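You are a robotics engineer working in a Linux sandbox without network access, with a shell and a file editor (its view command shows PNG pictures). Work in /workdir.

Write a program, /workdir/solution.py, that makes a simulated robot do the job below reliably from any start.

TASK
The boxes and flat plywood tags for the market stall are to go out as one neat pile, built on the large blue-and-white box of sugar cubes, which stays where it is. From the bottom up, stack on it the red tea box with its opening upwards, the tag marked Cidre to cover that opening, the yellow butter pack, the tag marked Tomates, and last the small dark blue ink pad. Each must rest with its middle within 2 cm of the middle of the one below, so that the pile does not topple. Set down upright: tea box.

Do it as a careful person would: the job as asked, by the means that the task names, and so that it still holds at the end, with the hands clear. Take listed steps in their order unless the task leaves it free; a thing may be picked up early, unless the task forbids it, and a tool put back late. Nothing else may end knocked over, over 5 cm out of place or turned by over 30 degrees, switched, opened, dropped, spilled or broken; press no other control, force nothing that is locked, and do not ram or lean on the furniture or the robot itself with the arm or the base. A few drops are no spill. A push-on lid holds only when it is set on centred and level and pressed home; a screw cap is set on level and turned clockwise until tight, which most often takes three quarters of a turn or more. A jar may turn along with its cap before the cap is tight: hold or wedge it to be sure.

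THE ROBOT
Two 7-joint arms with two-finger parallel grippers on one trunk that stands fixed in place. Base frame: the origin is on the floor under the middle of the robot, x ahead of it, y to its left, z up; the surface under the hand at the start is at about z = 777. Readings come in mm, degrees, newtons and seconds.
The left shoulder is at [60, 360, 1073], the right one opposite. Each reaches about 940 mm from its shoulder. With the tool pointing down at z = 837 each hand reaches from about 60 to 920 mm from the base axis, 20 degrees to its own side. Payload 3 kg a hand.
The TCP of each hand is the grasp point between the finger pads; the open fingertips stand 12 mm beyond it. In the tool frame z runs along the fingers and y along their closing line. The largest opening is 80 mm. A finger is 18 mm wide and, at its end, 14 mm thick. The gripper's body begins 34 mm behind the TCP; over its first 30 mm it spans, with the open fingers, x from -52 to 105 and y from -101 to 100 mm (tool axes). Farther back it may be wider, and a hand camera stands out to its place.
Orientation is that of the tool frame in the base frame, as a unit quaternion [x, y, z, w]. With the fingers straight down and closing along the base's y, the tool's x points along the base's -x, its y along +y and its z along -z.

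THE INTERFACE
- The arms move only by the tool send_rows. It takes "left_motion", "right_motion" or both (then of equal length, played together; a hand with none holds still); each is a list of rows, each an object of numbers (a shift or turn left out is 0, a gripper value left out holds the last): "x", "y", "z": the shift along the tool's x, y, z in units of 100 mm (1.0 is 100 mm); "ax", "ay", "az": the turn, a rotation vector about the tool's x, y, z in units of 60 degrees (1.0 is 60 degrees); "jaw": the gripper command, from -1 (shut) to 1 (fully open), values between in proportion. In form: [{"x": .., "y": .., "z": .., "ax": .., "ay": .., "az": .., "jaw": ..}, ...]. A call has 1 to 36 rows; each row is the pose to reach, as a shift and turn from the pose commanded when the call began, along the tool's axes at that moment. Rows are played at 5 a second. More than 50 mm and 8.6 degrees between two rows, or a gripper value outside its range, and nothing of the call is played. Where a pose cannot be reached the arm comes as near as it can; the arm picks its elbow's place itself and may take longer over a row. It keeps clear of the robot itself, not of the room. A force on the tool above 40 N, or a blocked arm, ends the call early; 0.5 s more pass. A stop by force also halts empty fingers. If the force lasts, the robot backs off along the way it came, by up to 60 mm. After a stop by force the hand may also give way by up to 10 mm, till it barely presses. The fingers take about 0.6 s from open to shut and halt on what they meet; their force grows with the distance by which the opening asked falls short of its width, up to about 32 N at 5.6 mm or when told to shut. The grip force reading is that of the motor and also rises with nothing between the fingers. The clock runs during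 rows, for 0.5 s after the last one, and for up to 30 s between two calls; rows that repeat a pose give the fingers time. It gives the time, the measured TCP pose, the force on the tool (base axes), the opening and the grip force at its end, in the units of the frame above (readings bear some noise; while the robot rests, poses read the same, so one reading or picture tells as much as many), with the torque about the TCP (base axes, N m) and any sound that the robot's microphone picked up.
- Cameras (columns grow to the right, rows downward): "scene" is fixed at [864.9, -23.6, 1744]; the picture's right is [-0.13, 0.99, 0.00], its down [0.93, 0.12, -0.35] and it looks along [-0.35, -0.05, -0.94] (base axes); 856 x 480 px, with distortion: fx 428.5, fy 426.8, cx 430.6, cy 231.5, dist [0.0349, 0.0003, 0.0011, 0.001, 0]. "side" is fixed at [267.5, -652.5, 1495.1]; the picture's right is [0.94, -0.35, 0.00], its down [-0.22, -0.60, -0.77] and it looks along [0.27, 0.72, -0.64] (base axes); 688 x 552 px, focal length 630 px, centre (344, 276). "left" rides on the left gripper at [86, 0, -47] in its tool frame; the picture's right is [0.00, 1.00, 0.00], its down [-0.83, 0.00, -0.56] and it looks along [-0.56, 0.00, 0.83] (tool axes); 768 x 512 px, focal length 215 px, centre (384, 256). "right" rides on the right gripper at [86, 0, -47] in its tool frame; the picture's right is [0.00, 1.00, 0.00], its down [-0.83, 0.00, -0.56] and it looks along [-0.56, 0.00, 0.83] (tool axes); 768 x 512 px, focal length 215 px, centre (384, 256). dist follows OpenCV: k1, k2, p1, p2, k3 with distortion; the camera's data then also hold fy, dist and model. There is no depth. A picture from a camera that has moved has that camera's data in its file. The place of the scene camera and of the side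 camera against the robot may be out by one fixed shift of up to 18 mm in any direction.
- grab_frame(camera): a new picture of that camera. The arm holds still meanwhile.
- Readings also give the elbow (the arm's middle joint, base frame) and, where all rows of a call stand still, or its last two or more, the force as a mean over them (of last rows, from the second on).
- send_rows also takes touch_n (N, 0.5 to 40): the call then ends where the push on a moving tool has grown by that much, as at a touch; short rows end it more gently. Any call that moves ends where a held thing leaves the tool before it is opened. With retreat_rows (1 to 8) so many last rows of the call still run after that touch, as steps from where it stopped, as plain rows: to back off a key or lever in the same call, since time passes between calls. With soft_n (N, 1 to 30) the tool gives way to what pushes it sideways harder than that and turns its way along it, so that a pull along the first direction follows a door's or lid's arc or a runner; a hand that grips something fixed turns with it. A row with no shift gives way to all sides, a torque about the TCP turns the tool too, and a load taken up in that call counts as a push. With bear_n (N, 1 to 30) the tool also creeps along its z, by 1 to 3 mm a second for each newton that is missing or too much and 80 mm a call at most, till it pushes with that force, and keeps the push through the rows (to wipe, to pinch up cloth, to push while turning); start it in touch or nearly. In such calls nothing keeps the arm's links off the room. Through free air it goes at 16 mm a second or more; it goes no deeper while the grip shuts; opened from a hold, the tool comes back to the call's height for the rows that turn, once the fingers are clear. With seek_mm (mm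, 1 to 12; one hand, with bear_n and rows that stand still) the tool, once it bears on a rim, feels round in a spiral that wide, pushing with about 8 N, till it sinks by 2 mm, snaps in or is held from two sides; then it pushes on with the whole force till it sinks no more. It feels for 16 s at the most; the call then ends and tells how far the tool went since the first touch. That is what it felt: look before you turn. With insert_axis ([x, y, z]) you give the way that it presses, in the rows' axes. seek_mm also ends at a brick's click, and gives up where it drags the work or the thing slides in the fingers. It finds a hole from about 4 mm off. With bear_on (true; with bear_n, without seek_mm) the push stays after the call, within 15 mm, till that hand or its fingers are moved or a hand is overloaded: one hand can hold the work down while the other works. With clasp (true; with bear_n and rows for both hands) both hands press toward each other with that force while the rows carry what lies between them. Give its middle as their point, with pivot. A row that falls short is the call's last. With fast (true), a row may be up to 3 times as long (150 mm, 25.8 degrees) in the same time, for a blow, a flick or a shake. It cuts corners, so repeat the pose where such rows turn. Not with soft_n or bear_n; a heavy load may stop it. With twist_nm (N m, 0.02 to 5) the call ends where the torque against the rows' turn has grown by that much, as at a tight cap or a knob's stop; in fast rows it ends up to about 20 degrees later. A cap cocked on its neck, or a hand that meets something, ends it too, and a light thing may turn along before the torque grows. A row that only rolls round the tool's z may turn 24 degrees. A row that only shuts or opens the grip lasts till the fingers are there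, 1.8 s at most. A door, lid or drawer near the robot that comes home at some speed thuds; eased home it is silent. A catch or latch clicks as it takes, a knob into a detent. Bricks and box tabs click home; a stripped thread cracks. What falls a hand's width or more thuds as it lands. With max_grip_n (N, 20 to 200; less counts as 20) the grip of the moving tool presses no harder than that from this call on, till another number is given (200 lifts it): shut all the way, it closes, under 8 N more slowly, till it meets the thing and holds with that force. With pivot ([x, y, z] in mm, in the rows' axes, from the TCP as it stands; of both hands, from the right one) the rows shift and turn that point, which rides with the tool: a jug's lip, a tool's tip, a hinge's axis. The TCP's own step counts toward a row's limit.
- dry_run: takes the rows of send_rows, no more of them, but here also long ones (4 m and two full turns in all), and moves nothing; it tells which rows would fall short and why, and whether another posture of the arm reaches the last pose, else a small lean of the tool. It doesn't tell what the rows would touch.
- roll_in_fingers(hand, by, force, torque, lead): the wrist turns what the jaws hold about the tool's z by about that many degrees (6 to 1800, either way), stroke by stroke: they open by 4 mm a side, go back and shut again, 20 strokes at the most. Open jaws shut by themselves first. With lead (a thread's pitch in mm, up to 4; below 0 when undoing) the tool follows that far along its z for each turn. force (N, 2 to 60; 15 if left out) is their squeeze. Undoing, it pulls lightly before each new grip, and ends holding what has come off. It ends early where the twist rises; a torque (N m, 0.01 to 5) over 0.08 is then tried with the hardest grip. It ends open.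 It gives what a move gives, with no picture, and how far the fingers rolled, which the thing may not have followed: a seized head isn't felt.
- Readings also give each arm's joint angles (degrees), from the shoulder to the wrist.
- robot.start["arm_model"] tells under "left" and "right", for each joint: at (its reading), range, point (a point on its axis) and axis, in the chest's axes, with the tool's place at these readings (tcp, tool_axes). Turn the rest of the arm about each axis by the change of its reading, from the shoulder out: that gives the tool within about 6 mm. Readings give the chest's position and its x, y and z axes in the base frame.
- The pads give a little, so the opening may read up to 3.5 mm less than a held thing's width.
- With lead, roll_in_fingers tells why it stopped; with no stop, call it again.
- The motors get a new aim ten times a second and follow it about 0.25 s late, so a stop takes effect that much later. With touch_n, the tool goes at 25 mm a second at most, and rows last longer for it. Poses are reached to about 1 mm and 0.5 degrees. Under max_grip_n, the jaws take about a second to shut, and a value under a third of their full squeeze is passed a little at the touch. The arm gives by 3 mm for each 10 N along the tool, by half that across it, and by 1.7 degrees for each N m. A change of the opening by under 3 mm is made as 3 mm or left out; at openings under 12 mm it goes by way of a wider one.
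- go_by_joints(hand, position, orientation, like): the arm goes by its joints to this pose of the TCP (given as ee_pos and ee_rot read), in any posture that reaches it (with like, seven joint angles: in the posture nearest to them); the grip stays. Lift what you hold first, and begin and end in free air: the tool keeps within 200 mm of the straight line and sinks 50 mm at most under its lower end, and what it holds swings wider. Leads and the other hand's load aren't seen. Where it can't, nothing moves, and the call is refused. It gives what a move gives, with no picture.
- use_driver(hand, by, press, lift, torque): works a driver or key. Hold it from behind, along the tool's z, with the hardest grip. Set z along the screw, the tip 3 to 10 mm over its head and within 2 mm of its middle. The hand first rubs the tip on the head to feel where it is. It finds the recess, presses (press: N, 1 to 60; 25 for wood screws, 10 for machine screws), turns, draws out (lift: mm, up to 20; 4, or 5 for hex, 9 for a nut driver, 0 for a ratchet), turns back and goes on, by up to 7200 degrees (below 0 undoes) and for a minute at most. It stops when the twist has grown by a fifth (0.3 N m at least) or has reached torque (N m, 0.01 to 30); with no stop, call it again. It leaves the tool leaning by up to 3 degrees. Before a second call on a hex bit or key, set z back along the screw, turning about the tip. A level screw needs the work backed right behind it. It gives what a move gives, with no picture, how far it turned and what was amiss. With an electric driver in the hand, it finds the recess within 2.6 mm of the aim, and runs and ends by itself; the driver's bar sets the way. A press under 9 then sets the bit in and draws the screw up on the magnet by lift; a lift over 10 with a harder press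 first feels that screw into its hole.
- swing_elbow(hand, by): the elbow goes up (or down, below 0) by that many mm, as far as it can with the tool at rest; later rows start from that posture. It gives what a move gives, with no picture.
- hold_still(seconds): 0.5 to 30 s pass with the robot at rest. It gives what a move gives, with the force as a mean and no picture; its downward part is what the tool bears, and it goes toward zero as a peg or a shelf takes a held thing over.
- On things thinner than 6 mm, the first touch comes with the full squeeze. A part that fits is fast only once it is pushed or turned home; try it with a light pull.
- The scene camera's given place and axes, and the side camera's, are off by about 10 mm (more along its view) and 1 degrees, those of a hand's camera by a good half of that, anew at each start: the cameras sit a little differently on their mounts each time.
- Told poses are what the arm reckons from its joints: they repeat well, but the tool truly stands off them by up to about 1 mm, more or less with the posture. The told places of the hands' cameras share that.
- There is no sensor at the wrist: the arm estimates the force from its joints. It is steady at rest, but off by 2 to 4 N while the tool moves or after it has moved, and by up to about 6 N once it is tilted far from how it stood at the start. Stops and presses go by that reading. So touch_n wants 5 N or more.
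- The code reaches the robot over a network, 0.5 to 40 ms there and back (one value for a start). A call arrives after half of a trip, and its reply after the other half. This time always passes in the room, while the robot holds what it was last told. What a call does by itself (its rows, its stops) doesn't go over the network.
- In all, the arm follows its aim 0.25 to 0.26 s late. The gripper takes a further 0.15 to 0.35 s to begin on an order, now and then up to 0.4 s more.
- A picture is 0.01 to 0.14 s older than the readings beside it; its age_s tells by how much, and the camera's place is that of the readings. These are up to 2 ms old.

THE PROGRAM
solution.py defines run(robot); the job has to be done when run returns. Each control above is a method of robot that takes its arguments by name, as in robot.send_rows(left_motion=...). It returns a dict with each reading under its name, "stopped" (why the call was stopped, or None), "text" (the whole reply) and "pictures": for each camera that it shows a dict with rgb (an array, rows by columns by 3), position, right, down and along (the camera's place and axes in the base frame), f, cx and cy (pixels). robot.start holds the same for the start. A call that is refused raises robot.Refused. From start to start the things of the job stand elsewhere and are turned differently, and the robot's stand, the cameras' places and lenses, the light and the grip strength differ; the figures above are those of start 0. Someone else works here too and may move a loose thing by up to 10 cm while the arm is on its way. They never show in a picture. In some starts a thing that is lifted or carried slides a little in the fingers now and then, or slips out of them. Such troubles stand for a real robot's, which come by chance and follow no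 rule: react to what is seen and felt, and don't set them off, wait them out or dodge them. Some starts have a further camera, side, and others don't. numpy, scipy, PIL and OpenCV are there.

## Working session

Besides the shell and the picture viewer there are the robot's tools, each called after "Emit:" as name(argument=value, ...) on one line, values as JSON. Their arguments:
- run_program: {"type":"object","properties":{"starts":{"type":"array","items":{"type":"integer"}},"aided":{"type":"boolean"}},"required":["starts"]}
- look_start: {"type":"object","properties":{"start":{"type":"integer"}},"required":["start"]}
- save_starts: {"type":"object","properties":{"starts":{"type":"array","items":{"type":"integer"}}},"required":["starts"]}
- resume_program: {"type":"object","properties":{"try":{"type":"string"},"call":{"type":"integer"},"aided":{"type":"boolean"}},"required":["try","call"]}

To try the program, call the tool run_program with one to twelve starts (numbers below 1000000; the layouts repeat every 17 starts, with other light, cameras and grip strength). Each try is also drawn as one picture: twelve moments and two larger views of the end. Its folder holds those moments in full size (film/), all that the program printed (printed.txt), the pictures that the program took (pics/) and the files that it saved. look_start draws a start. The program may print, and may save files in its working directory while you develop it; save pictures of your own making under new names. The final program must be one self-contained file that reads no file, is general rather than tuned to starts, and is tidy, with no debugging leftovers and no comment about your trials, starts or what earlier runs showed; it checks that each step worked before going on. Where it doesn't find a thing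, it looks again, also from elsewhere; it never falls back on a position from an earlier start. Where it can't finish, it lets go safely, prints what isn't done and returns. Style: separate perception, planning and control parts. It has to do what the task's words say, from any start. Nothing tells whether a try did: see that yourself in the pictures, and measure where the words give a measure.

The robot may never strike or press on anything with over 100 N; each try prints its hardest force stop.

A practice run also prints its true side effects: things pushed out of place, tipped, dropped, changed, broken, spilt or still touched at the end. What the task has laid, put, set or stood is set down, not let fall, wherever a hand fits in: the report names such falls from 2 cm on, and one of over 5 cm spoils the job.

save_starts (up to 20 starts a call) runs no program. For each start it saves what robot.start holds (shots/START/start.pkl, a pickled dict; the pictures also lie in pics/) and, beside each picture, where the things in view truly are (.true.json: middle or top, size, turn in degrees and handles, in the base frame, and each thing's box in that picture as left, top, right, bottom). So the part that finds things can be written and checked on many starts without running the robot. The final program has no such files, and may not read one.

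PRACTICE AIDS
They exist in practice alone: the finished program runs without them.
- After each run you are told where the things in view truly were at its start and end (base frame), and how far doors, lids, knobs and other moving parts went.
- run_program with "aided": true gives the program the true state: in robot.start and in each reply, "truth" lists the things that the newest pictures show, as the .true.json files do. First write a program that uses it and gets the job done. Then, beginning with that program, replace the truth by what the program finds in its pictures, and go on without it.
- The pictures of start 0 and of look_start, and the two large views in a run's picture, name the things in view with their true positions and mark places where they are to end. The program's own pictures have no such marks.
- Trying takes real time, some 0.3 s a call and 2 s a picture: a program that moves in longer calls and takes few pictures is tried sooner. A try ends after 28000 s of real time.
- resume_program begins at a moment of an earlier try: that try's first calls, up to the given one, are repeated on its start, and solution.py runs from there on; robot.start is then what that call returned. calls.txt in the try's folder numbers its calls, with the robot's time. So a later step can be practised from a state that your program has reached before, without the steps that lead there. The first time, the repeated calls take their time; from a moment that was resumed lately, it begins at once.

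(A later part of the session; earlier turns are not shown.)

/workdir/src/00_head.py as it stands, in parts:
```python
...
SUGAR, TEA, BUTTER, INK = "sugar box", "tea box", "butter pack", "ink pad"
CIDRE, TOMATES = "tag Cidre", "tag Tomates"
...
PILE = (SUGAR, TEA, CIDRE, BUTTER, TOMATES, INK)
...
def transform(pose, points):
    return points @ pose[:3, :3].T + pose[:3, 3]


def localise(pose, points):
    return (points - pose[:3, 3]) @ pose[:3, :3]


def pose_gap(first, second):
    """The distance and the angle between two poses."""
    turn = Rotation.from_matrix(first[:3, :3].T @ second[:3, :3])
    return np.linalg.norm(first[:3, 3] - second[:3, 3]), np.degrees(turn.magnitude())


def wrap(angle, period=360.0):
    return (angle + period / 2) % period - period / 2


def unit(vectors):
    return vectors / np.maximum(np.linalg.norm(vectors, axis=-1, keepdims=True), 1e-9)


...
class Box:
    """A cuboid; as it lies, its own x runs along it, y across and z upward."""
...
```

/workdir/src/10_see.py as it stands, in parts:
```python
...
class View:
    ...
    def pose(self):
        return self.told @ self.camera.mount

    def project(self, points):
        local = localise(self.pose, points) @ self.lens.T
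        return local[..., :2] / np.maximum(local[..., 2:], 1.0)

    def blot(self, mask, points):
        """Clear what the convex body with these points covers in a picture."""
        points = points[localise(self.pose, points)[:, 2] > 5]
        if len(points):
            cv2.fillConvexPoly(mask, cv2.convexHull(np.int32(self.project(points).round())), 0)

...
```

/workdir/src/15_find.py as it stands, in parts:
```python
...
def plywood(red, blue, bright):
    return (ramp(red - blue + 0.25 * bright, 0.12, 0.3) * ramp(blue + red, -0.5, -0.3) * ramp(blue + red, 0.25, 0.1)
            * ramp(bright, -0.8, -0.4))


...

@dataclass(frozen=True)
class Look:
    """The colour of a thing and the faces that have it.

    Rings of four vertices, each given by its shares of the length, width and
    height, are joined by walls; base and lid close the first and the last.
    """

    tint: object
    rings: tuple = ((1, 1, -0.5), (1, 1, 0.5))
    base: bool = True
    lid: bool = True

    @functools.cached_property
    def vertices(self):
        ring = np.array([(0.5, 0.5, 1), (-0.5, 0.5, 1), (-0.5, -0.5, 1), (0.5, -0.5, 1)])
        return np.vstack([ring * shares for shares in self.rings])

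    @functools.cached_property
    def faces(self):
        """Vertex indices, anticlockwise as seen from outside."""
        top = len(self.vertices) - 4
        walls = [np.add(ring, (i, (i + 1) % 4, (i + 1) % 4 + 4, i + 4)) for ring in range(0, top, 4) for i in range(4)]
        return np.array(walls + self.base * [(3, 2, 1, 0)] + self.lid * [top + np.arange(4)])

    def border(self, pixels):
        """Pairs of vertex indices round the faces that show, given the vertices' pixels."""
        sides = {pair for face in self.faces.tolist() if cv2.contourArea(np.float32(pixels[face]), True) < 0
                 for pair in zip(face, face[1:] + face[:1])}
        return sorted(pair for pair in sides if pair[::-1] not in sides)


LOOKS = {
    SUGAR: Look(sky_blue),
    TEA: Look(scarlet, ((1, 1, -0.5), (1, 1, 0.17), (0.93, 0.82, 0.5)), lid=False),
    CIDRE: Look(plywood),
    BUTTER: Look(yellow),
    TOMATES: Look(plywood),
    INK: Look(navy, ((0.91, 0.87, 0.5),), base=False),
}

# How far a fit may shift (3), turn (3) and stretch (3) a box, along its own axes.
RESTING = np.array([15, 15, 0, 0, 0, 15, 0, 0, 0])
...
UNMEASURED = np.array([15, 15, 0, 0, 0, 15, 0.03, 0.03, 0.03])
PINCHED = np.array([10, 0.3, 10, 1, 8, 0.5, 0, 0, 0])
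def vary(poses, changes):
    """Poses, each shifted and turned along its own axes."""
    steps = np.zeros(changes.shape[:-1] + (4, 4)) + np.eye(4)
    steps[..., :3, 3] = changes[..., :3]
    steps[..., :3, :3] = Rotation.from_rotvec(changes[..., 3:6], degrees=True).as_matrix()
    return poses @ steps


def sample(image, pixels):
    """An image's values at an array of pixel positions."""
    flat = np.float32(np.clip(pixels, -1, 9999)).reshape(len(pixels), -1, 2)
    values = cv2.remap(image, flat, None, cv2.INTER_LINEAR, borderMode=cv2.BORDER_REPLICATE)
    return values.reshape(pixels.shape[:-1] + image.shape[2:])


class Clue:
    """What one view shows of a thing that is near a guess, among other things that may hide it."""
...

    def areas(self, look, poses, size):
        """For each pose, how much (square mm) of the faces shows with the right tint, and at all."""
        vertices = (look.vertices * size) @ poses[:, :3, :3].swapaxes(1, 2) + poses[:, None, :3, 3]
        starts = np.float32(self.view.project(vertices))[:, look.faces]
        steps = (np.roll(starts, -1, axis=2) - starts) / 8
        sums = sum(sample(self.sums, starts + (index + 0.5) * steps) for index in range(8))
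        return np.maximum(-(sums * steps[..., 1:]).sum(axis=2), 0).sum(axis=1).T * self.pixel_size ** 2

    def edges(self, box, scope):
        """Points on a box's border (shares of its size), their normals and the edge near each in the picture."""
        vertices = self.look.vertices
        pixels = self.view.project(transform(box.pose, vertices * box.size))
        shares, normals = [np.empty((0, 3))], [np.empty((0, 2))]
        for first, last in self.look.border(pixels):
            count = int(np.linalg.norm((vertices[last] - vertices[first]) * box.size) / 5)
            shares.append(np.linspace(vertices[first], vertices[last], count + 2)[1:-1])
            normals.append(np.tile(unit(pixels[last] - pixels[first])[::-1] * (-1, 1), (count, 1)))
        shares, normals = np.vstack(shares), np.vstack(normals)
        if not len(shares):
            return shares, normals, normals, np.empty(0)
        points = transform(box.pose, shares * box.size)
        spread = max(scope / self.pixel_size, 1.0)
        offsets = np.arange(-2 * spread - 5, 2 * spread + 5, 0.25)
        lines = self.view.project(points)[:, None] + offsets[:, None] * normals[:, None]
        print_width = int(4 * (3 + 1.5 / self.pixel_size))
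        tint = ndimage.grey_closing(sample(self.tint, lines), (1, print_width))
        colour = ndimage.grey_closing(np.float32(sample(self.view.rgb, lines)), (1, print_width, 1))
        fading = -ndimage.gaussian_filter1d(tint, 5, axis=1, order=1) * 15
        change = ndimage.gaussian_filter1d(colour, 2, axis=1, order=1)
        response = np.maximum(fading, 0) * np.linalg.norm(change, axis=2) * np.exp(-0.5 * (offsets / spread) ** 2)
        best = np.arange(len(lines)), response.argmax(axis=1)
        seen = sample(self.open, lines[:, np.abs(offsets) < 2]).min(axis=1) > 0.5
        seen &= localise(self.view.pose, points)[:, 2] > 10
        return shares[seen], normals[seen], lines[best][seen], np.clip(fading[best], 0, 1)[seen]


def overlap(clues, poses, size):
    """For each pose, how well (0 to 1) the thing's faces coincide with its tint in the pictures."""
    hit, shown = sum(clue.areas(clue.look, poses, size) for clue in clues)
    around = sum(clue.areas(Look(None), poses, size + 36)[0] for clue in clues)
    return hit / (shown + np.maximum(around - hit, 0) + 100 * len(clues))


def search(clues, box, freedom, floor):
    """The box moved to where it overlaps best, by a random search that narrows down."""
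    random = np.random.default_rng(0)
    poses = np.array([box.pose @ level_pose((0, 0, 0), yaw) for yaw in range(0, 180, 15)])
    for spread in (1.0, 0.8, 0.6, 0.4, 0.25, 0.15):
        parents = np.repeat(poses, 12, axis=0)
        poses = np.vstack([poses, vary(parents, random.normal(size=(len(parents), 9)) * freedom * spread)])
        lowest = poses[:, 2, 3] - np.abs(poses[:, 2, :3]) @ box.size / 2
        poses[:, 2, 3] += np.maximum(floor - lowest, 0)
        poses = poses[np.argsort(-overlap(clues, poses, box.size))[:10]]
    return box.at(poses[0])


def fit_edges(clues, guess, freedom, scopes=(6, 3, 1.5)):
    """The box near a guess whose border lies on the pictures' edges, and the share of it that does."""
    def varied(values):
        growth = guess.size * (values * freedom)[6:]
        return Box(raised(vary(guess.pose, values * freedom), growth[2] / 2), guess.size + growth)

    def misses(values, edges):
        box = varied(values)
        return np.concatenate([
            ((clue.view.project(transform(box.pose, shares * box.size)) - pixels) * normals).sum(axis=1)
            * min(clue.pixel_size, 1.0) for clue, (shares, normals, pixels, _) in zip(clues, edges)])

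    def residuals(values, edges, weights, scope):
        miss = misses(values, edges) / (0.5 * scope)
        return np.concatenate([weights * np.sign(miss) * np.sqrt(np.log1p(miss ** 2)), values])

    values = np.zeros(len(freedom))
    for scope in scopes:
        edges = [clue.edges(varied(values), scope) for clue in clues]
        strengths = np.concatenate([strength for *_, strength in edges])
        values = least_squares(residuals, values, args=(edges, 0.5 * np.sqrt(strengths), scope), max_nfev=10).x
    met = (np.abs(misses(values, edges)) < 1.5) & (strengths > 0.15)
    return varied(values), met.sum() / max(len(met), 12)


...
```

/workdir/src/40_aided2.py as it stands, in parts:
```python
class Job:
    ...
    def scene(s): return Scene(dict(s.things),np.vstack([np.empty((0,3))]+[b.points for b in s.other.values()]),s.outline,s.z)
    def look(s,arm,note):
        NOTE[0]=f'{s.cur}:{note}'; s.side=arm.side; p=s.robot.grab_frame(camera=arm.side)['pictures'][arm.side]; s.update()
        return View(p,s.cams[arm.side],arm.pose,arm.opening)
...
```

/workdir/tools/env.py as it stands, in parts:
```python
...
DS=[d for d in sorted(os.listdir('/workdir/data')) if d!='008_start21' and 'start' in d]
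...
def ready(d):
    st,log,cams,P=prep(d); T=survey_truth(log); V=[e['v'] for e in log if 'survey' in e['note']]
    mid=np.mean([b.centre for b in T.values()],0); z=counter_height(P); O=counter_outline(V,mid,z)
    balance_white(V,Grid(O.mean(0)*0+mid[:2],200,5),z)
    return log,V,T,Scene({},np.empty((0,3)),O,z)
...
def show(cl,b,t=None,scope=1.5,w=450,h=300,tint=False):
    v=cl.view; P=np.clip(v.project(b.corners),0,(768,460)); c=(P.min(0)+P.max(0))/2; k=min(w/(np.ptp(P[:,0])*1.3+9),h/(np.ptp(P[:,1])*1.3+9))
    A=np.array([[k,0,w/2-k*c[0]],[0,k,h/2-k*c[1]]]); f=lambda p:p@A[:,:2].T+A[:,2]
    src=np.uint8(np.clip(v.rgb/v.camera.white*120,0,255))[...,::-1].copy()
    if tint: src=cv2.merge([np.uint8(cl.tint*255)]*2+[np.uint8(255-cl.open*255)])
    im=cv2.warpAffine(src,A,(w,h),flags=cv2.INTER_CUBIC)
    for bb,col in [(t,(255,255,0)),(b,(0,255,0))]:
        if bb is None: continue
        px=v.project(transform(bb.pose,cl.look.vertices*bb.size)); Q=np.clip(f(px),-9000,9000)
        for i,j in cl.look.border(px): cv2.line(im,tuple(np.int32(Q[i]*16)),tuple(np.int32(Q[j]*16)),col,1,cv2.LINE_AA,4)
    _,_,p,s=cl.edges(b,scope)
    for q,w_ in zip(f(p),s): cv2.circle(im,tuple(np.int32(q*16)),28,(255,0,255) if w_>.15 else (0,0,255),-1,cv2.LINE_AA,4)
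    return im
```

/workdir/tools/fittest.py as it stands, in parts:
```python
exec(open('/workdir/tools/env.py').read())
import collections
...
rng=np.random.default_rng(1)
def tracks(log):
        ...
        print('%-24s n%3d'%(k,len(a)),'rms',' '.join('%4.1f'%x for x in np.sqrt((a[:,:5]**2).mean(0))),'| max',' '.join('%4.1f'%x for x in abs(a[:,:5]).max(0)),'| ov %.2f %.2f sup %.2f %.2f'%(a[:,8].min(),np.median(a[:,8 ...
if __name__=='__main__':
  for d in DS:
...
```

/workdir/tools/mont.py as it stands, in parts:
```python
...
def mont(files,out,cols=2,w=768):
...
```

View /workdir/viz/m.png

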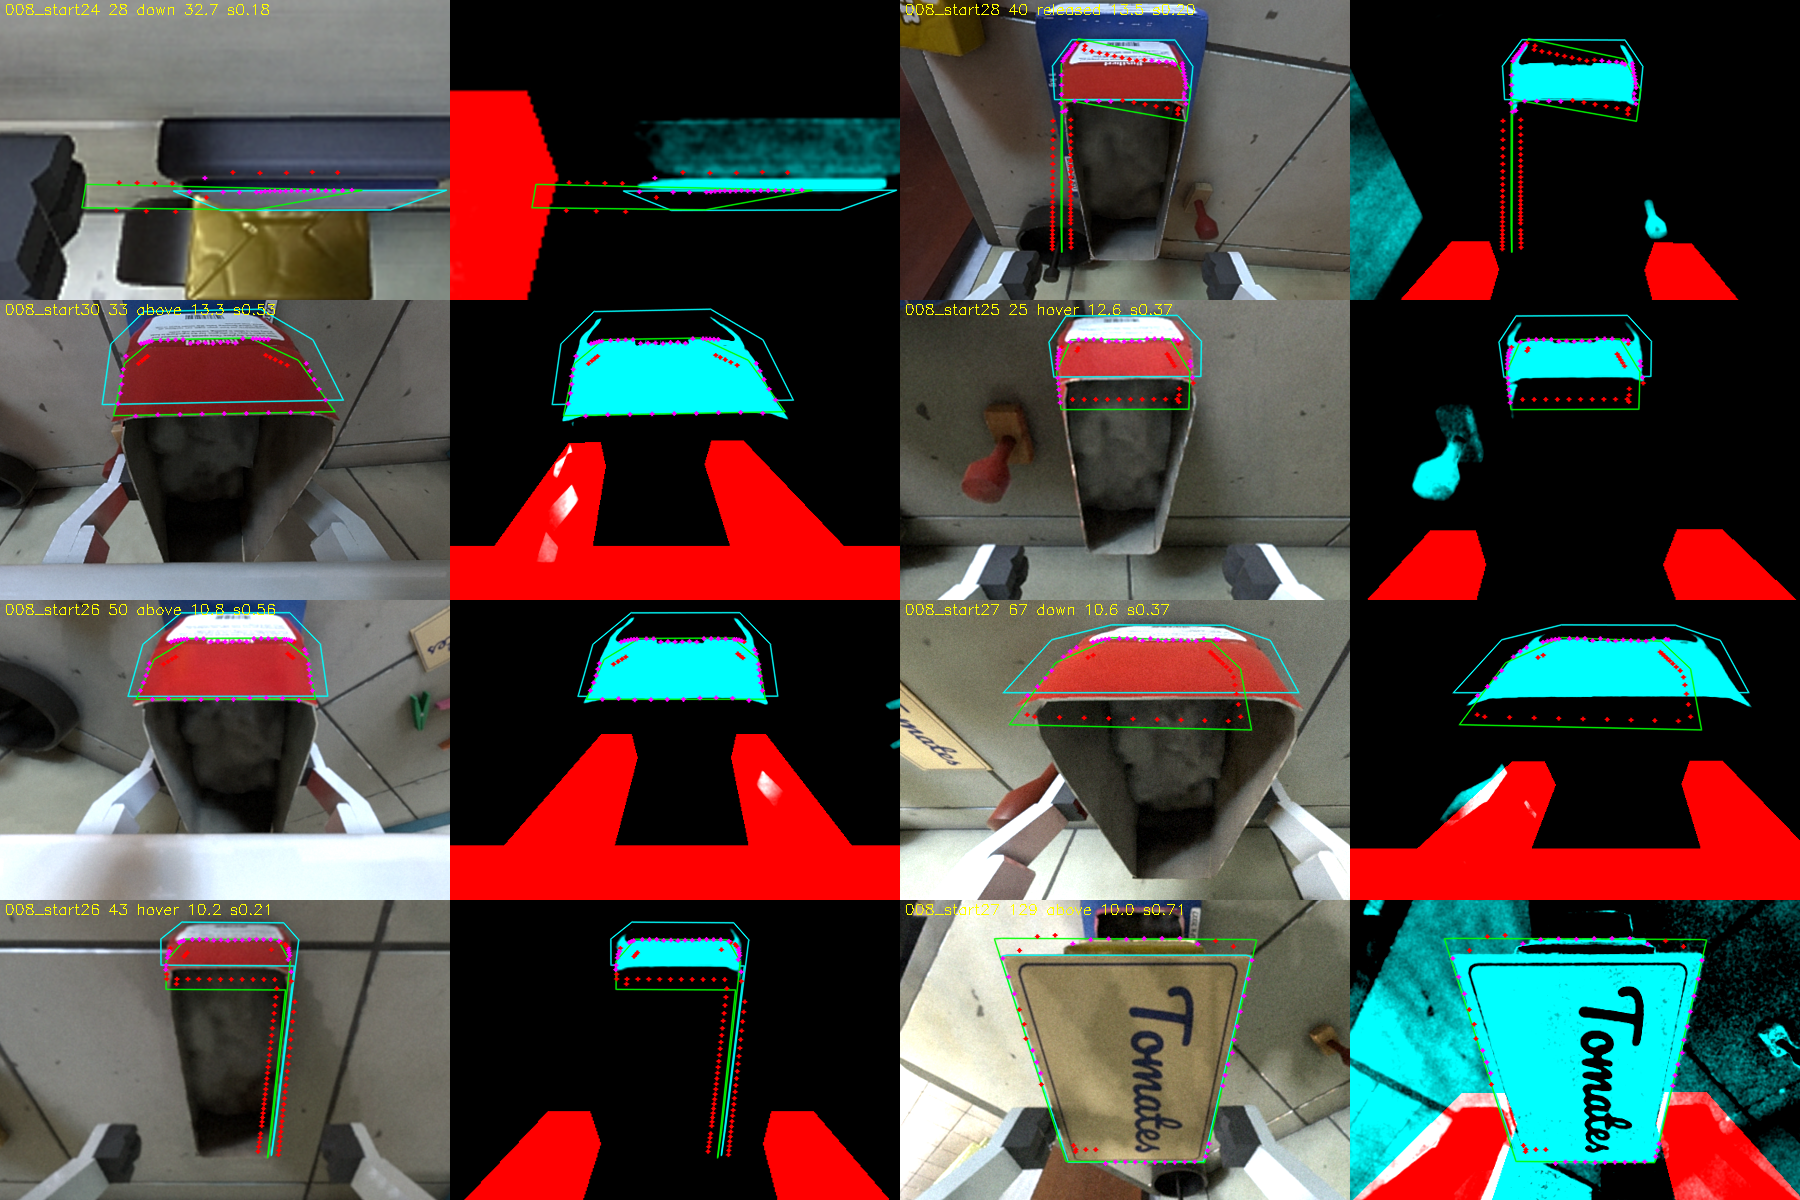

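```bash
cd /workdir && python3 - <<'E'
s=open('/workdir/src/15_find.py').read()
a=s.index('@dataclass(frozen=True)\nclass Look'); b=s.index('# How far a fit')
s=s[:a]+'''@dataclass(frozen=True)
class Look:
    """The tint and shape of a thing.

    Rings of four vertices, each given by its shares of the length, width and
    height, are joined by walls; after these come the base and the lid. The
    faces whose numbers are in bare lack the tint.
    """

    tint: object = None
    rings: tuple = ((1, 1, -0.5), (1, 1, 0.5))
    bare: tuple = ()

    @functools.cached_property
    def vertices(self):
        ring = np.array([(0.5, 0.5, 1), (-0.5, 0.5, 1), (-0.5, -0.5, 1), (0.5, -0.5, 1)])
        return np.vstack([ring * shares for shares in self.rings])

    @functools.cached_property
    def faces(self):
        """Vertex indices, anticlockwise as seen from outside."""
        top = len(self.vertices) - 4
        walls = [np.add(ring, (i, (i + 1) % 4, (i + 1) % 4 + 4, i + 4)) for ring in range(0, top, 4) for i in range(4)]
        return np.array([*walls, (3, 2, 1, 0), top + np.arange(4)])

    @functools.cached_property
    def tinted_faces(self):
        return np.delete(self.faces, list(self.bare), axis=0)


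def border(faces, pixels):
    """Pairs of vertex indices round those of the faces that show, given the vertices' pixels."""
    sides = {pair for face in faces.tolist() if cv2.contourArea(np.float32(pixels[face]), True) < 0
             for pair in zip(face, face[1:] + face[:1])}
    return {pair for pair in sides if pair[::-1] not in sides}


CUBOID = Look()
LOOKS = {
    SUGAR: Look(sky_blue),
    TEA: Look(scarlet, ((1, 1, -0.5), (1, 1, 0.1), (0.93, 0.82, 0.5)), bare=(1, 3, 9)),
    CIDRE: Look(plywood),
    BUTTER: Look(yellow),
    TOMATES: Look(plywood),
    INK: Look(navy, ((1, 1, -0.5), (1, 1, 0.35), (0.9, 0.85, 0.5)), bare=tuple(range(9))),
}

'''+s[b:]
a=s.index('    def edges(self'); b=s.index('def overlap')
s=s[:a]+'''    def _border_points(self, box):
        """Points on a box's border as shares of its size, their normals, and whether the tint ends there."""
        vertices = self.look.vertices
        pixels = self.view.project(transform(box.pose, vertices * box.size))
        tinted = border(self.look.tinted_faces, pixels)
        rows = []
        for first, last in sorted(tinted | border(self.look.faces, pixels)):
            count = int(np.linalg.norm((vertices[last] - vertices[first]) * box.size) / 5)
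            normal = unit(pixels[last] - pixels[first])[::-1] * (-1, 1)
            rows += [(*share, *normal, (first, last) in tinted)
                     for share in np.linspace(vertices[first], vertices[last], count + 2)[1:-1]]
        return np.split(np.reshape(rows, (-1, 6)), (3, 5), axis=1)

    def edges(self, box, scope):
        """For the points of a box's border that show: shares, normals, the nearest edge and its strength."""
        shares, normals, tinted = self._border_points(box)
        if not len(shares):
            return shares, normals, normals, np.empty(0)
        points = transform(box.pose, shares * box.size)
        spread = max(scope / self.pixel_size, 1.0)
        offsets = np.arange(-2 * spread - 5, 2 * spread + 5, 0.25)
        lines = self.view.project(points)[:, None] + offsets[:, None] * normals[:, None]
        print_width = int(4 * (3 + 1.5 / self.pixel_size))
        tint = ndimage.grey_closing(sample(self.tint, lines), (1, print_width))
        colour = ndimage.grey_closing(np.log(sample(self.view.rgb, lines) + np.float32(15)), (1, print_width, 1))
        fading = np.clip(-15 * ndimage.gaussian_filter1d(tint, 5, axis=1, order=1), 0, 1)
        change = 20 * np.linalg.norm(ndimage.gaussian_filter1d(colour, 2, axis=1, order=1), axis=2)
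        strength = change / (1 + change) * np.where(tinted, 0.15 + fading, 0.5)
        best = np.arange(len(lines)), (strength * np.exp(-0.5 * (offsets / spread) ** 2)).argmax(axis=1)
        seen = sample(self.open, lines[:, np.abs(offsets) < 2]).min(axis=1) > 0.5
        seen &= localise(self.view.pose, points)[:, 2] > 10
        return shares[seen], normals[seen], lines[best][seen], strength[best][seen]


'''+s[b:]
s=s.replace("[:, look.faces]","[:, look.tinted_faces]").replace("Look(None)","CUBOID").replace("(strengths > 0.15)","(strengths > 0.1)").replace("0.25 * bright, 0.12, 0.3)","0.2 * bright, 0.1, 0.38)")
open('/workdir/src/15_find.py','w').write(s)
s=open('/workdir/tools/env.py').read()
s=s.replace("cl.look.border(px)","border(cl.look.faces,px)|border(cl.look.tinted_faces,px)").replace("w_>.15","w_>.1")
open('/workdir/tools/env.py','w').write(s)
E
cat > /tmp/b.py <<'E'
exec(open('/workdir/tools/fittest.py').read().replace("__name__=='__main__'","0"))
ims=[]
for d in DS:
    log,V,T,sc=ready(d); tracks(log)
    E=[e for e in log if TEA in e['seen'] and e['tilt']<2 and (e['note'].startswith('None') or e['note'] in('tea box:hover','tea box:released'))]
    x=np.array([1,1,1,1,.1,.93,.82,.5]); x0=x.copy()
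    mk=lambda x:replace(LOOKS[TEA],rings=((x[0],x[1],-.5),tuple(x[2:5]),tuple(x[5:8])))
    cl=[Clue(e['v'],LOOKS[TEA],e['T'][TEA],[b for k,b in e['T'].items() if k!=TEA]) for e in E]
    for scope in(4,3,2,1.5):
        L=mk(x); D=[]
        for c,e in zip(cl,E):
            c.look=L; sh,nm,px,stg=c.edges(e['T'][TEA],scope)
            zs=np.array(L.rings)[:,2]; u=np.interp(sh[:,2],zs,[0,1,2]); rel=sh[:,:2]/np.stack([np.interp(u,[0,1,2],np.array(L.rings)[:,k]) for k in(0,1)],1)
            D.append((c,e['T'][TEA],u,rel,nm,px,stg))
        def res(y):
            r=np.array(mk(y).rings); out=[]
            for c,t,u,rel,nm,px,stg in D:
                s=np.stack([np.interp(u,[0,1,2],r[:,k]) for k in range(3)],1); s[:,:2]*=rel
                out.append(np.sqrt(stg)*((c.view.project(transform(t.pose,s*t.size))-px)*nm).sum(1)*min(c.pixel_size,1))
            return np.concatenate(out+[(y-x0)*10])
        x=least_squares(res,x,loss='cauchy',f_scale=scope/3).x
    print(d,(x*[140,66,140,66,78,140,66,78]+[0,0,0,0,39,0,0,39]).round(1))
    for c in cl: c.look=mk(x)
    if len(ims)<12: ims+=[show(cl[k],E[k]['T'][TEA]) for k in (4,-1)]
mont(ims,'viz/m.png',4,450)
E
rm viz/m.png; python3 /tmp/b.py
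```

```text
004_start0 [135.7  55.4 135.6  58.2  45.6 127.7  49.   80.4]
004_start1 [136.2  52.2 135.6  60.8  46.2 129.2  48.7  81.4]
004_start16 [135.6  53.4 135.2  60.6  45.6 127.7  50.2  81.5]
004_start6 [137.3  55.7 135.6  59.6  43.6 129.5  48.8  80.8]
007_start20 [134.1  51.5 134.3  58.7  46.8 126.2  49.5  82.3]
007_start22 [136.4  60.1 135.   62.5  43.5 129.9  48.9  80.6]
007_start23 [135.9  56.1 136.7  56.8  45.5 129.6  49.6  81.6]
007_start29 [138.1  46.3 134.9  59.7  44.9 125.8  49.2  80.5]
008_start24 [138.   52.6 137.4  58.   45.1 130.3  48.7  80.8]
008_start25 [138.1  55.3 135.7  61.9  45.1 130.   48.9  81. ]
008_start26 [137.4  52.6 134.3  61.5  46.2 124.3  49.   81.5]
008_start27 [140.3  51.7 138.4  60.2  46.1 131.2  46.3  81. ]
008_start28 [138.9  47.8 137.2  60.   44.7 129.7  49.3  79.9]
008_start30 [136.9  56.2 137.9  56.7  48.3 128.9  49.5  81.8]
008_start37 [136.7  53.9 135.3  59.3  45.7 128.6  50.1  81.7]
008_start39 [135.3  57.6 135.5  59.1  45.1 128.7  49.8  81.2]
008_start46 [138.8  47.3 138.8  59.2  48.2 131.7  48.1  80.9]
```

View /workdir/viz/m.png

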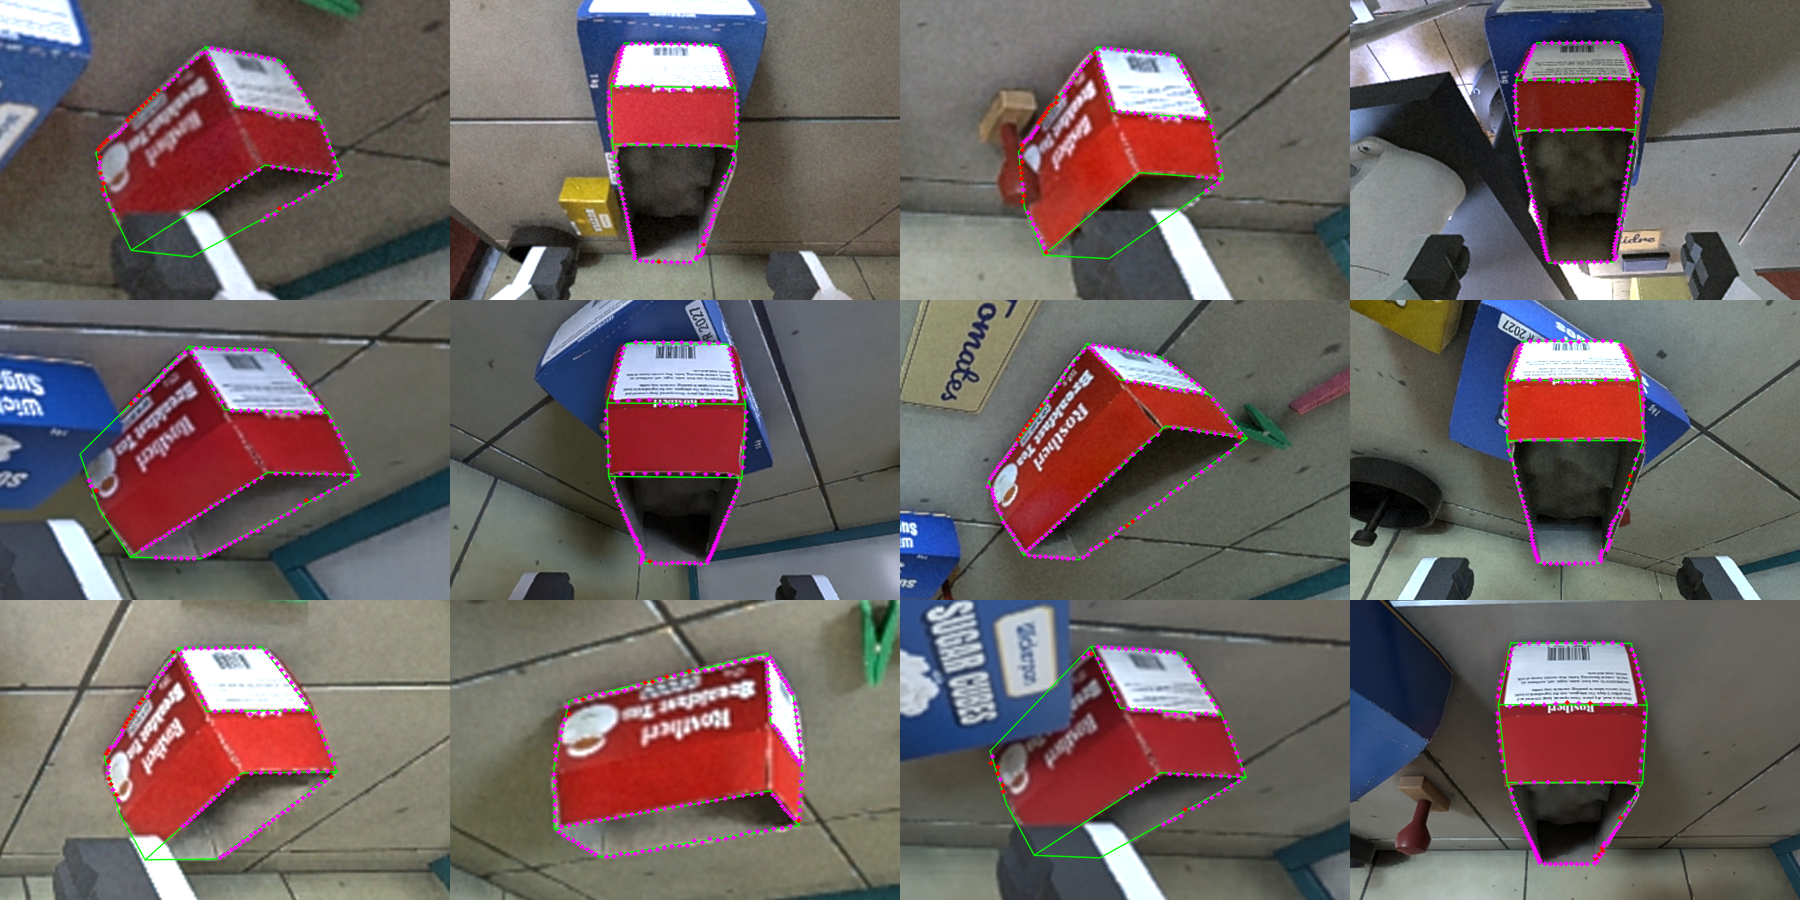

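```bash
cd /workdir && sed -i 's/((1, 1, -0.5), (1, 1, 0.1), (0.93, 0.82, 0.5))/((0.98, 0.86, -0.5), (0.97, 0.91, 0.08), (0.92, 0.75, 0.54))/' src/15_find.py; rm viz/m.png; python3 tools/fittest.py
```

```text
butte:above              n 18 rms  2.0  0.1  3.0  0.1  1.6 | max  4.2  0.2  7.4  0.3  3.5 | ov 0.74 0.84 sup 0.51 0.87
butte:down               n 18 rms  0.9  0.7  0.0  0.9  0.0 | max  1.7  1.5  0.0  3.1  0.0 | ov 0.68 0.83 sup 0.70 0.97
butte:hover              n 18 rms  0.7  0.9  0.0  0.7  0.0 | max  1.3  2.5  0.0  2.2  0.0 | ov 0.66 0.75 sup 0.77 0.93
butte:released           n 18 rms  0.8  1.4  0.0  1.0  0.0 | max  1.7  4.5  0.0  3.7  0.0 | ov 0.61 0.76 sup 0.62 0.91
butte:survey             n 17 rms  1.3  0.8  0.8  0.5  0.0 | max  2.4  1.7  1.6  1.1  0.0 | ov 0.73 0.76 sup 0.91 0.96 size [-1.5 -1.8 -1.6] [0.8 0.7 0.6]
ink p:above              n 15 rms  0.8  0.1  1.3  0.1  0.9 | max  2.0  0.2  3.1  0.2  2.0 | ov 0.07 0.44 sup 0.67 0.79
ink p:down               n 22 rms  1.1  1.1  0.0  1.8  0.0 | max  3.4  3.8  0.0  8.0  0.0 | ov 0.00 0.55 sup 0.50 0.87
ink p:hover              n 22 rms  0.8  0.7  0.0  0.3  0.0 | max  1.7  2.2  0.0  0.6  0.0 | ov 0.57 0.87 sup 0.87 0.97
ink p:released           n 14 rms  0.8  0.7  0.0  0.4  0.0 | max  1.9  1.1  0.0  0.9  0.0 | ov 0.53 0.88 sup 0.83 0.97
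ink p:survey             n 17 rms  0.6  0.8  0.6  0.2  0.0 | max  1.7  1.6  1.2  0.5  0.0 | ov 0.72 0.84 sup 0.93 0.97 size [-1.4 -1.4 -0.2] [0.5 0.4 0.2]
sugar:survey             n 17 rms  0.9  1.4  0.7  0.4  0.0 | max  2.3  3.7  1.3  0.9  0.0 | ov 0.40 0.59 sup 0.75 0.90 size [-3.7 -4.  -1.2] [0.7 0.7 0.5]
tag:above                n 27 rms  1.5  0.1  0.7  0.1  0.5 | max  2.9  0.2  1.5  0.2  1.6 | ov 0.42 0.63 sup 0.89 1.00
tag:down                 n 41 rms  0.9  0.7  0.0  1.3  0.0 | max  2.8  2.2  0.0  7.9  0.0 | ov 0.24 0.57 sup 0.42 1.00
tag:hover                n 41 rms  0.9  0.6  0.0  0.4  0.0 | max  2.0  1.5  0.0  1.4  0.0 | ov 0.41 0.63 sup 0.88 1.00
tag:released             n 29 rms  1.5  0.7  0.0  0.3  0.0 | max  3.3  1.4  0.0  0.8  0.0 | ov 0.46 0.68 sup 0.77 1.00
tag:survey               n 34 rms  1.6  0.8  0.7  0.3  0.0 | max  2.6  1.9  1.3  0.7  0.0 | ov 0.47 0.63 sup 0.92 0.99 size [-2.3 -0.9 -0. ] [1.  0.5 0. ]
tea b:above              n 14 rms  1.3  0.1  2.1  0.1  0.9 | max  2.5  0.1  4.3  0.2  1.8 | ov 0.42 0.74 sup 0.71 0.87
tea b:down               n 33 rms  0.9  1.2  0.0  1.6  0.0 | max  2.3  2.9  0.0  7.4  0.0 | ov 0.36 0.81 sup 0.51 0.87
tea b:hover              n 33 rms  1.2  0.9  0.0  1.0  0.0 | max  2.2  2.2  0.0  1.8  0.0 | ov 0.60 0.94 sup 0.78 0.88
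tea b:released           n 15 rms  1.7  0.9  0.0  0.9  0.0 | max  3.0  1.8  0.0  1.6  0.0 | ov 0.59 0.87 sup 0.80 0.97
tea b:survey             n 17 rms  0.7  2.2  0.7  0.5  0.0 | max  1.6  4.8  1.5  1.0  0.0 | ov 0.63 0.73 sup 0.84 0.90 size [-1.7 -0.3 -0.6] [0.7 0.6 0.9]
```

View /workdir/viz/m.png

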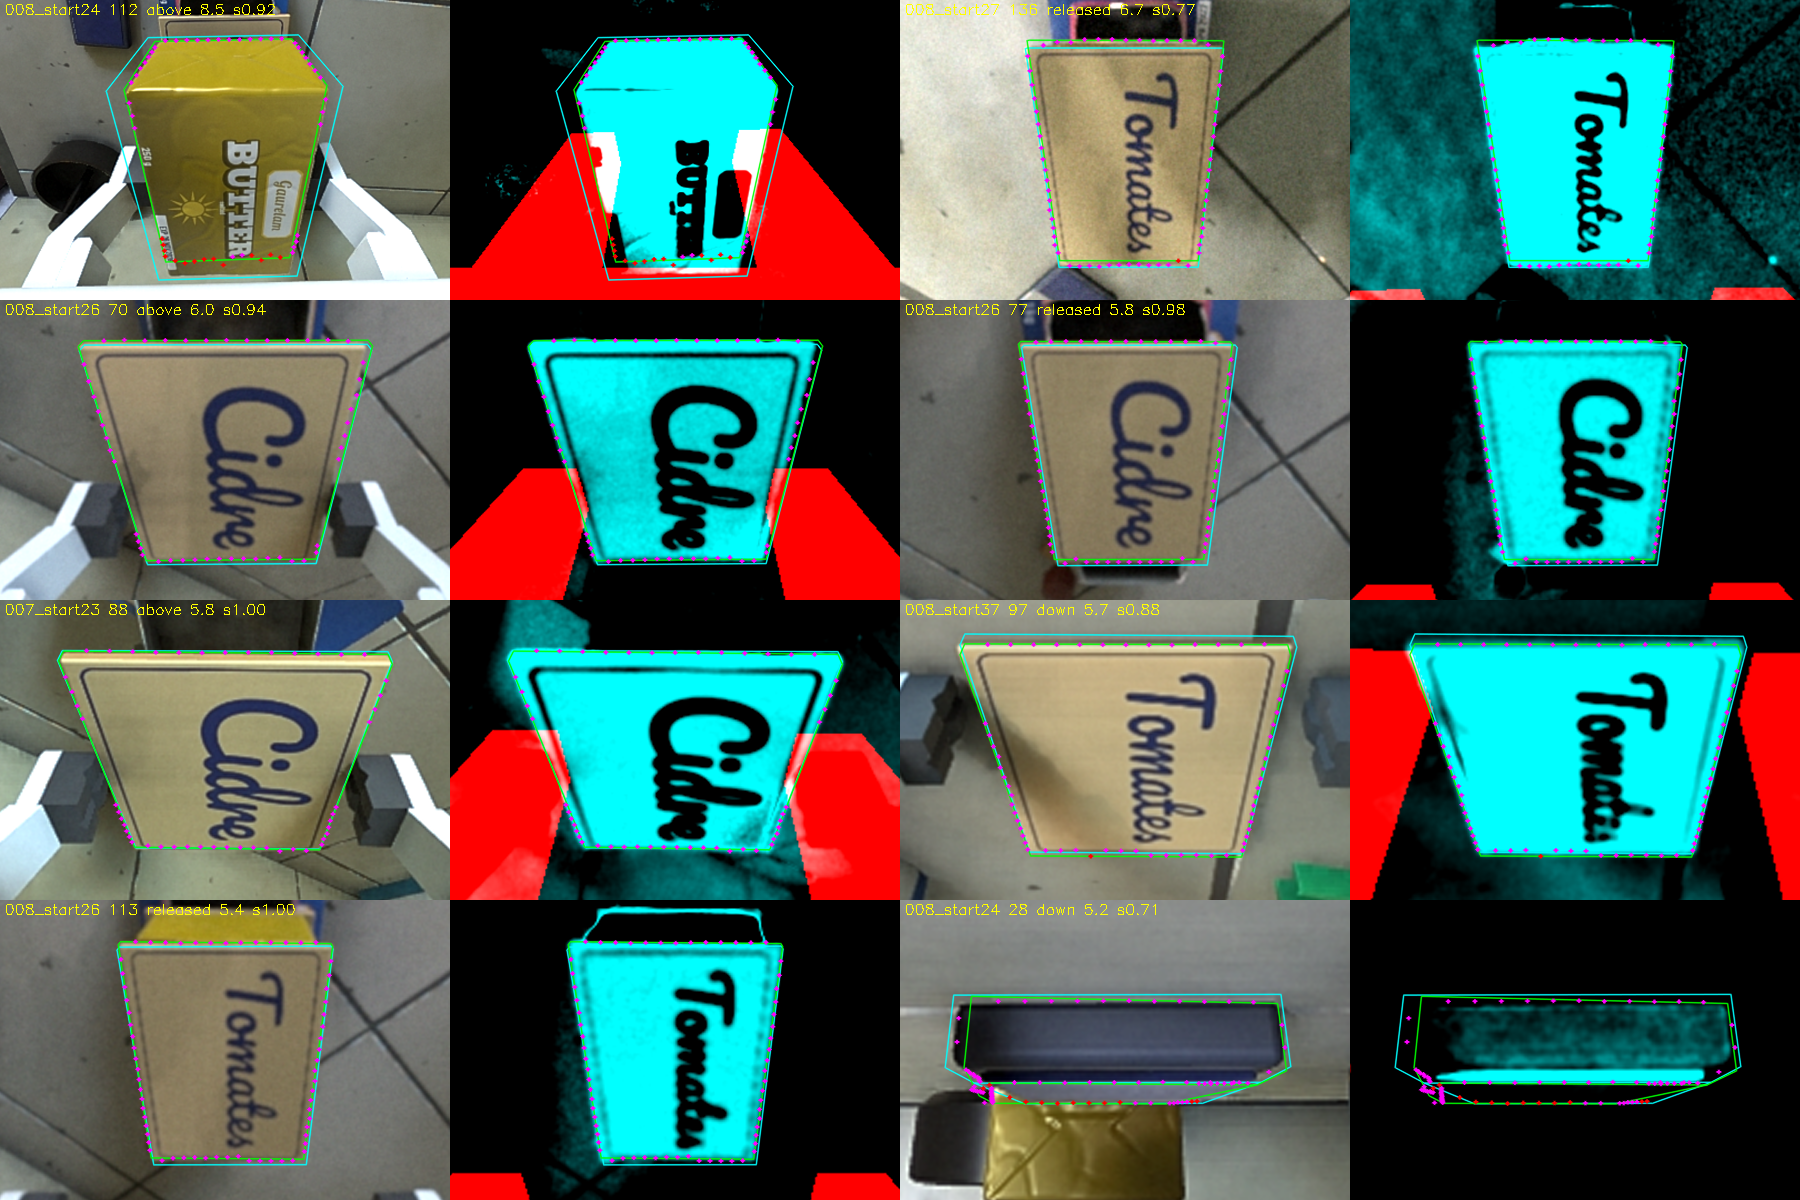

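```bash
cd /workdir && python3 - <<'E'
s=open('/workdir/src/15_find.py').read()
s=s.replace('''    def areas(self, look, poses, size):
        """For each pose, how much (square mm) of the faces shows with the right tint, and at all."""
        vertices = (look.vertices * size) @ poses[:, :3, :3].swapaxes(1, 2) + poses[:, None, :3, 3]
        starts = np.float32(self.view.project(vertices))[:, look.tinted_faces]
''','''    def areas(self, look, poses, size, zoom=1.0):
        """For each pose, how much (square mm) of the faces shows with the right tint, and at all."""
        pixels = self.view.project((look.vertices * size) @ poses[:, :3, :3].swapaxes(1, 2) + poses[:, None, :3, 3])
        pixels += (zoom - 1) * (pixels - np.median(pixels, axis=1, keepdims=True))
        starts = np.float32(pixels)[:, look.tinted_faces]
''').replace("clue.areas(CUBOID, poses, size + 36)","clue.areas(CUBOID, poses, size, zoom=1.45)")
s=s.replace('''def search(clues, box, freedom, floor):''','''def search(clues, box, freedom, floor, yaws=(0,)):''').replace('''for yaw in range(0, 180, 15)])''','''for yaw in yaws])''').replace("np.repeat(poses, 12, axis=0)","np.repeat(poses, 130 // len(poses), axis=0)")
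s=s.replace("(strengths > 0.1)","(strengths > 0.15)")
s+='''
@dataclass(frozen=True)
class Sighting:
    """A box, the share of its border that lies on edges, and its overlap with the right tint."""

    box: Box
    support: float
    overlap: float

    @property
    def merit(self):
        return self.support + 0.7 * self.overlap


def sight(clues, guess, freedom):
    box, support = fit_edges(clues, guess, freedom)
    return Sighting(box, support, overlap(clues, box.pose[None], box.size)[0])


def gather_clues(views, name, guess, scene):
    others = [box for other, box in scene.things.items() if other != name]
    return [Clue(view, LOOKS[name], guess, others) for view in views if view.shows(guess.centre)]


def track(views, name, guess, freedom, scene):
    """The best sighting of a thing near where it is expected."""
    clues = gather_clues(views, name, guess, scene)
    near = sight(clues, guess, freedom)
    farther = sight(clues, search(clues, guess, freedom, min(scene.floor, guess.bottom)), freedom)
    return farther if farther.merit > near.merit + 0.06 else near

'''
open('/workdir/src/15_find.py','w').write(s)
s=open('/workdir/src/10_see.py').read()
s=s.replace('''    def blot(self''','''    def shows(self, point):
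        """Whether a point lies in the picture or just outside it."""
        size = np.array(self.rgb.shape[1::-1])
        return localise(self.pose, point)[2] > 10 and (np.abs(self.project(point) - size / 2) < 0.55 * size).all()

    def blot(self''')
open('/workdir/src/10_see.py','w').write(s)
E
cat > tools/tracktest.py <<'E'
exec(open('/workdir/tools/fittest.py').read().replace("__name__=='__main__'","0"))
R=collections.defaultdict(lambda:([],[],[],[])); bad=[]
for d in DS:
    log,V,T,sc=ready(d); tracks(log); S={}
    for n in PILE: S[n]=sight(gather_clues(V,n,T[n],replace(sc,things=T)),T[n],UNMEASURED).box.size
    for e in log[10:]:
        n,note=e['note'].split(':')
        if note in('hover','down','above','released') and n in e['seen'] and e['tilt']<3 and e['T'][n].bottom>700:
          t=e['T'][n]; fr=PINCHED if note=='above' else RESTING; key=n[:5].replace('tag C','tag').replace('tag T','tag')+':'+note
          for k,mag in enumerate((1.5,rng.uniform(10,30),rng.uniform(30,100))):
            ch=rng.normal(size=9)*fr; ch[:3]=unit(ch[:3])*mag; ch[3:6]*=min(mag/30,1)
            if note=='above': ch[2]=-abs(ch[2])
            g=Box(vary(t.pose,ch),S[n]); s2=replace(sc,things=e['T'])
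            if not e['v'].shows(g.centre) or (note=='above' and k==2): continue
            s=track([e['v']],n,g,fr,s2); gap=pose_gap(s.box.pose,t.pose); ok=gap[0]<(9 if note=='above' else 6) and abs(wrap(gap[1],180))<6
            R[key][(0 if ok else 1)+2*(k>0)].append((s.support,s.overlap,s.merit))
            badness=(1.05-s.merit if ok else s.merit-.95)+(k==0 and not ok)
            if badness>0 and (k==0 or not ok):
                c=gather_clues([e['v']],n,g,s2)[0]
                im=show(c,s.box,t); cv2.putText(im,f'{d} {e["n"]} {note} k{k} {ok} s{s.support:.2f} o{s.overlap:.2f}',(4,14),0,.5,(0,255,255)); bad.append((badness,im,show(c,s.box,t,tint=True)))
        e['v'].__dict__.pop('colours',None)
for k in sorted(R):
    g,b=R[k][0]+R[k][2],R[k][1]+R[k][3]
    print('%-16s'%k,[len(x) for x in R[k]],'good min',np.sort(np.array(g)[:,2])[:4].round(2),'bad max',np.sort(np.array(b+[(0,0,0)])[:,2])[::-1][:4].round(2))
bad.sort(key=lambda x:-x[0]); mont([im for x in bad[:8] for im in x[1:]],'viz/m.png',4,450)
E
rm viz/m.png; time python3 tools/tracktest.py
```

```text
butte:above      [15, 3, 11, 7] good min [1.22 1.26 1.3  1.38] bad max [1.37 1.29 1.27 1.26]
butte:down       [18, 0, 23, 13] good min [1.03 1.03 1.04 1.11] bad max [1.29 1.18 1.09 1.06]
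butte:hover      [18, 0, 34, 2] good min [1.21 1.32 1.33 1.35] bad max [0.9  0.58 0.  ]
butte:released   [18, 0, 35, 1] good min [1.03 1.03 1.09 1.16] bad max [0.39 0.  ]
ink p:above      [14, 1, 6, 9] good min [0.53 0.63 0.67 0.72] bad max [0.92 0.91 0.84 0.83]
ink p:down       [21, 1, 36, 8] good min [0.53 0.53 0.53 0.58] bad max [1.08 0.74 0.65 0.42]
ink p:hover      [22, 0, 44, 0] good min [1.33 1.35 1.36 1.36] bad max [0]
ink p:released   [14, 0, 27, 1] good min [1.13 1.15 1.17 1.31] bad max [0.45 0.  ]
tag:above        [27, 0, 23, 4] good min [0.96 1.12 1.16 1.17] bad max [1.02 1.02 0.92 0.76]
tag:down         [39, 2, 70, 12] good min [0.84 0.88 0.9  0.91] bad max [3.03 2.46 1.47 1.05]
tag:hover        [41, 0, 76, 6] good min [1.24 1.24 1.31 1.31] bad max [1.2  1.01 0.65 0.62]
tag:released     [29, 0, 54, 4] good min [1.21 1.25 1.25 1.25] bad max [1.19 1.18 0.73 0.16]
tea b:above      [14, 0, 8, 6] good min [1.22 1.26 1.27 1.31] bad max [53.66  1.43  1.15  1.15]
tea b:down       [33, 0, 35, 31] good min [1.07 1.09 1.2  1.22] bad max [28.11 14.96  6.01  1.26]
tea b:hover      [31, 2, 40, 26] good min [1.25 1.26 1.27 1.28] bad max [18.63 13.98 13.76 13.21]
tea b:released   [14, 1, 13, 17] good min [1.32 1.37 1.45 1.47] bad max [19.4  15.52 11.08 10.37]
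real	1m35.962s
user	1m43.397s
sys	0m0.645s
```

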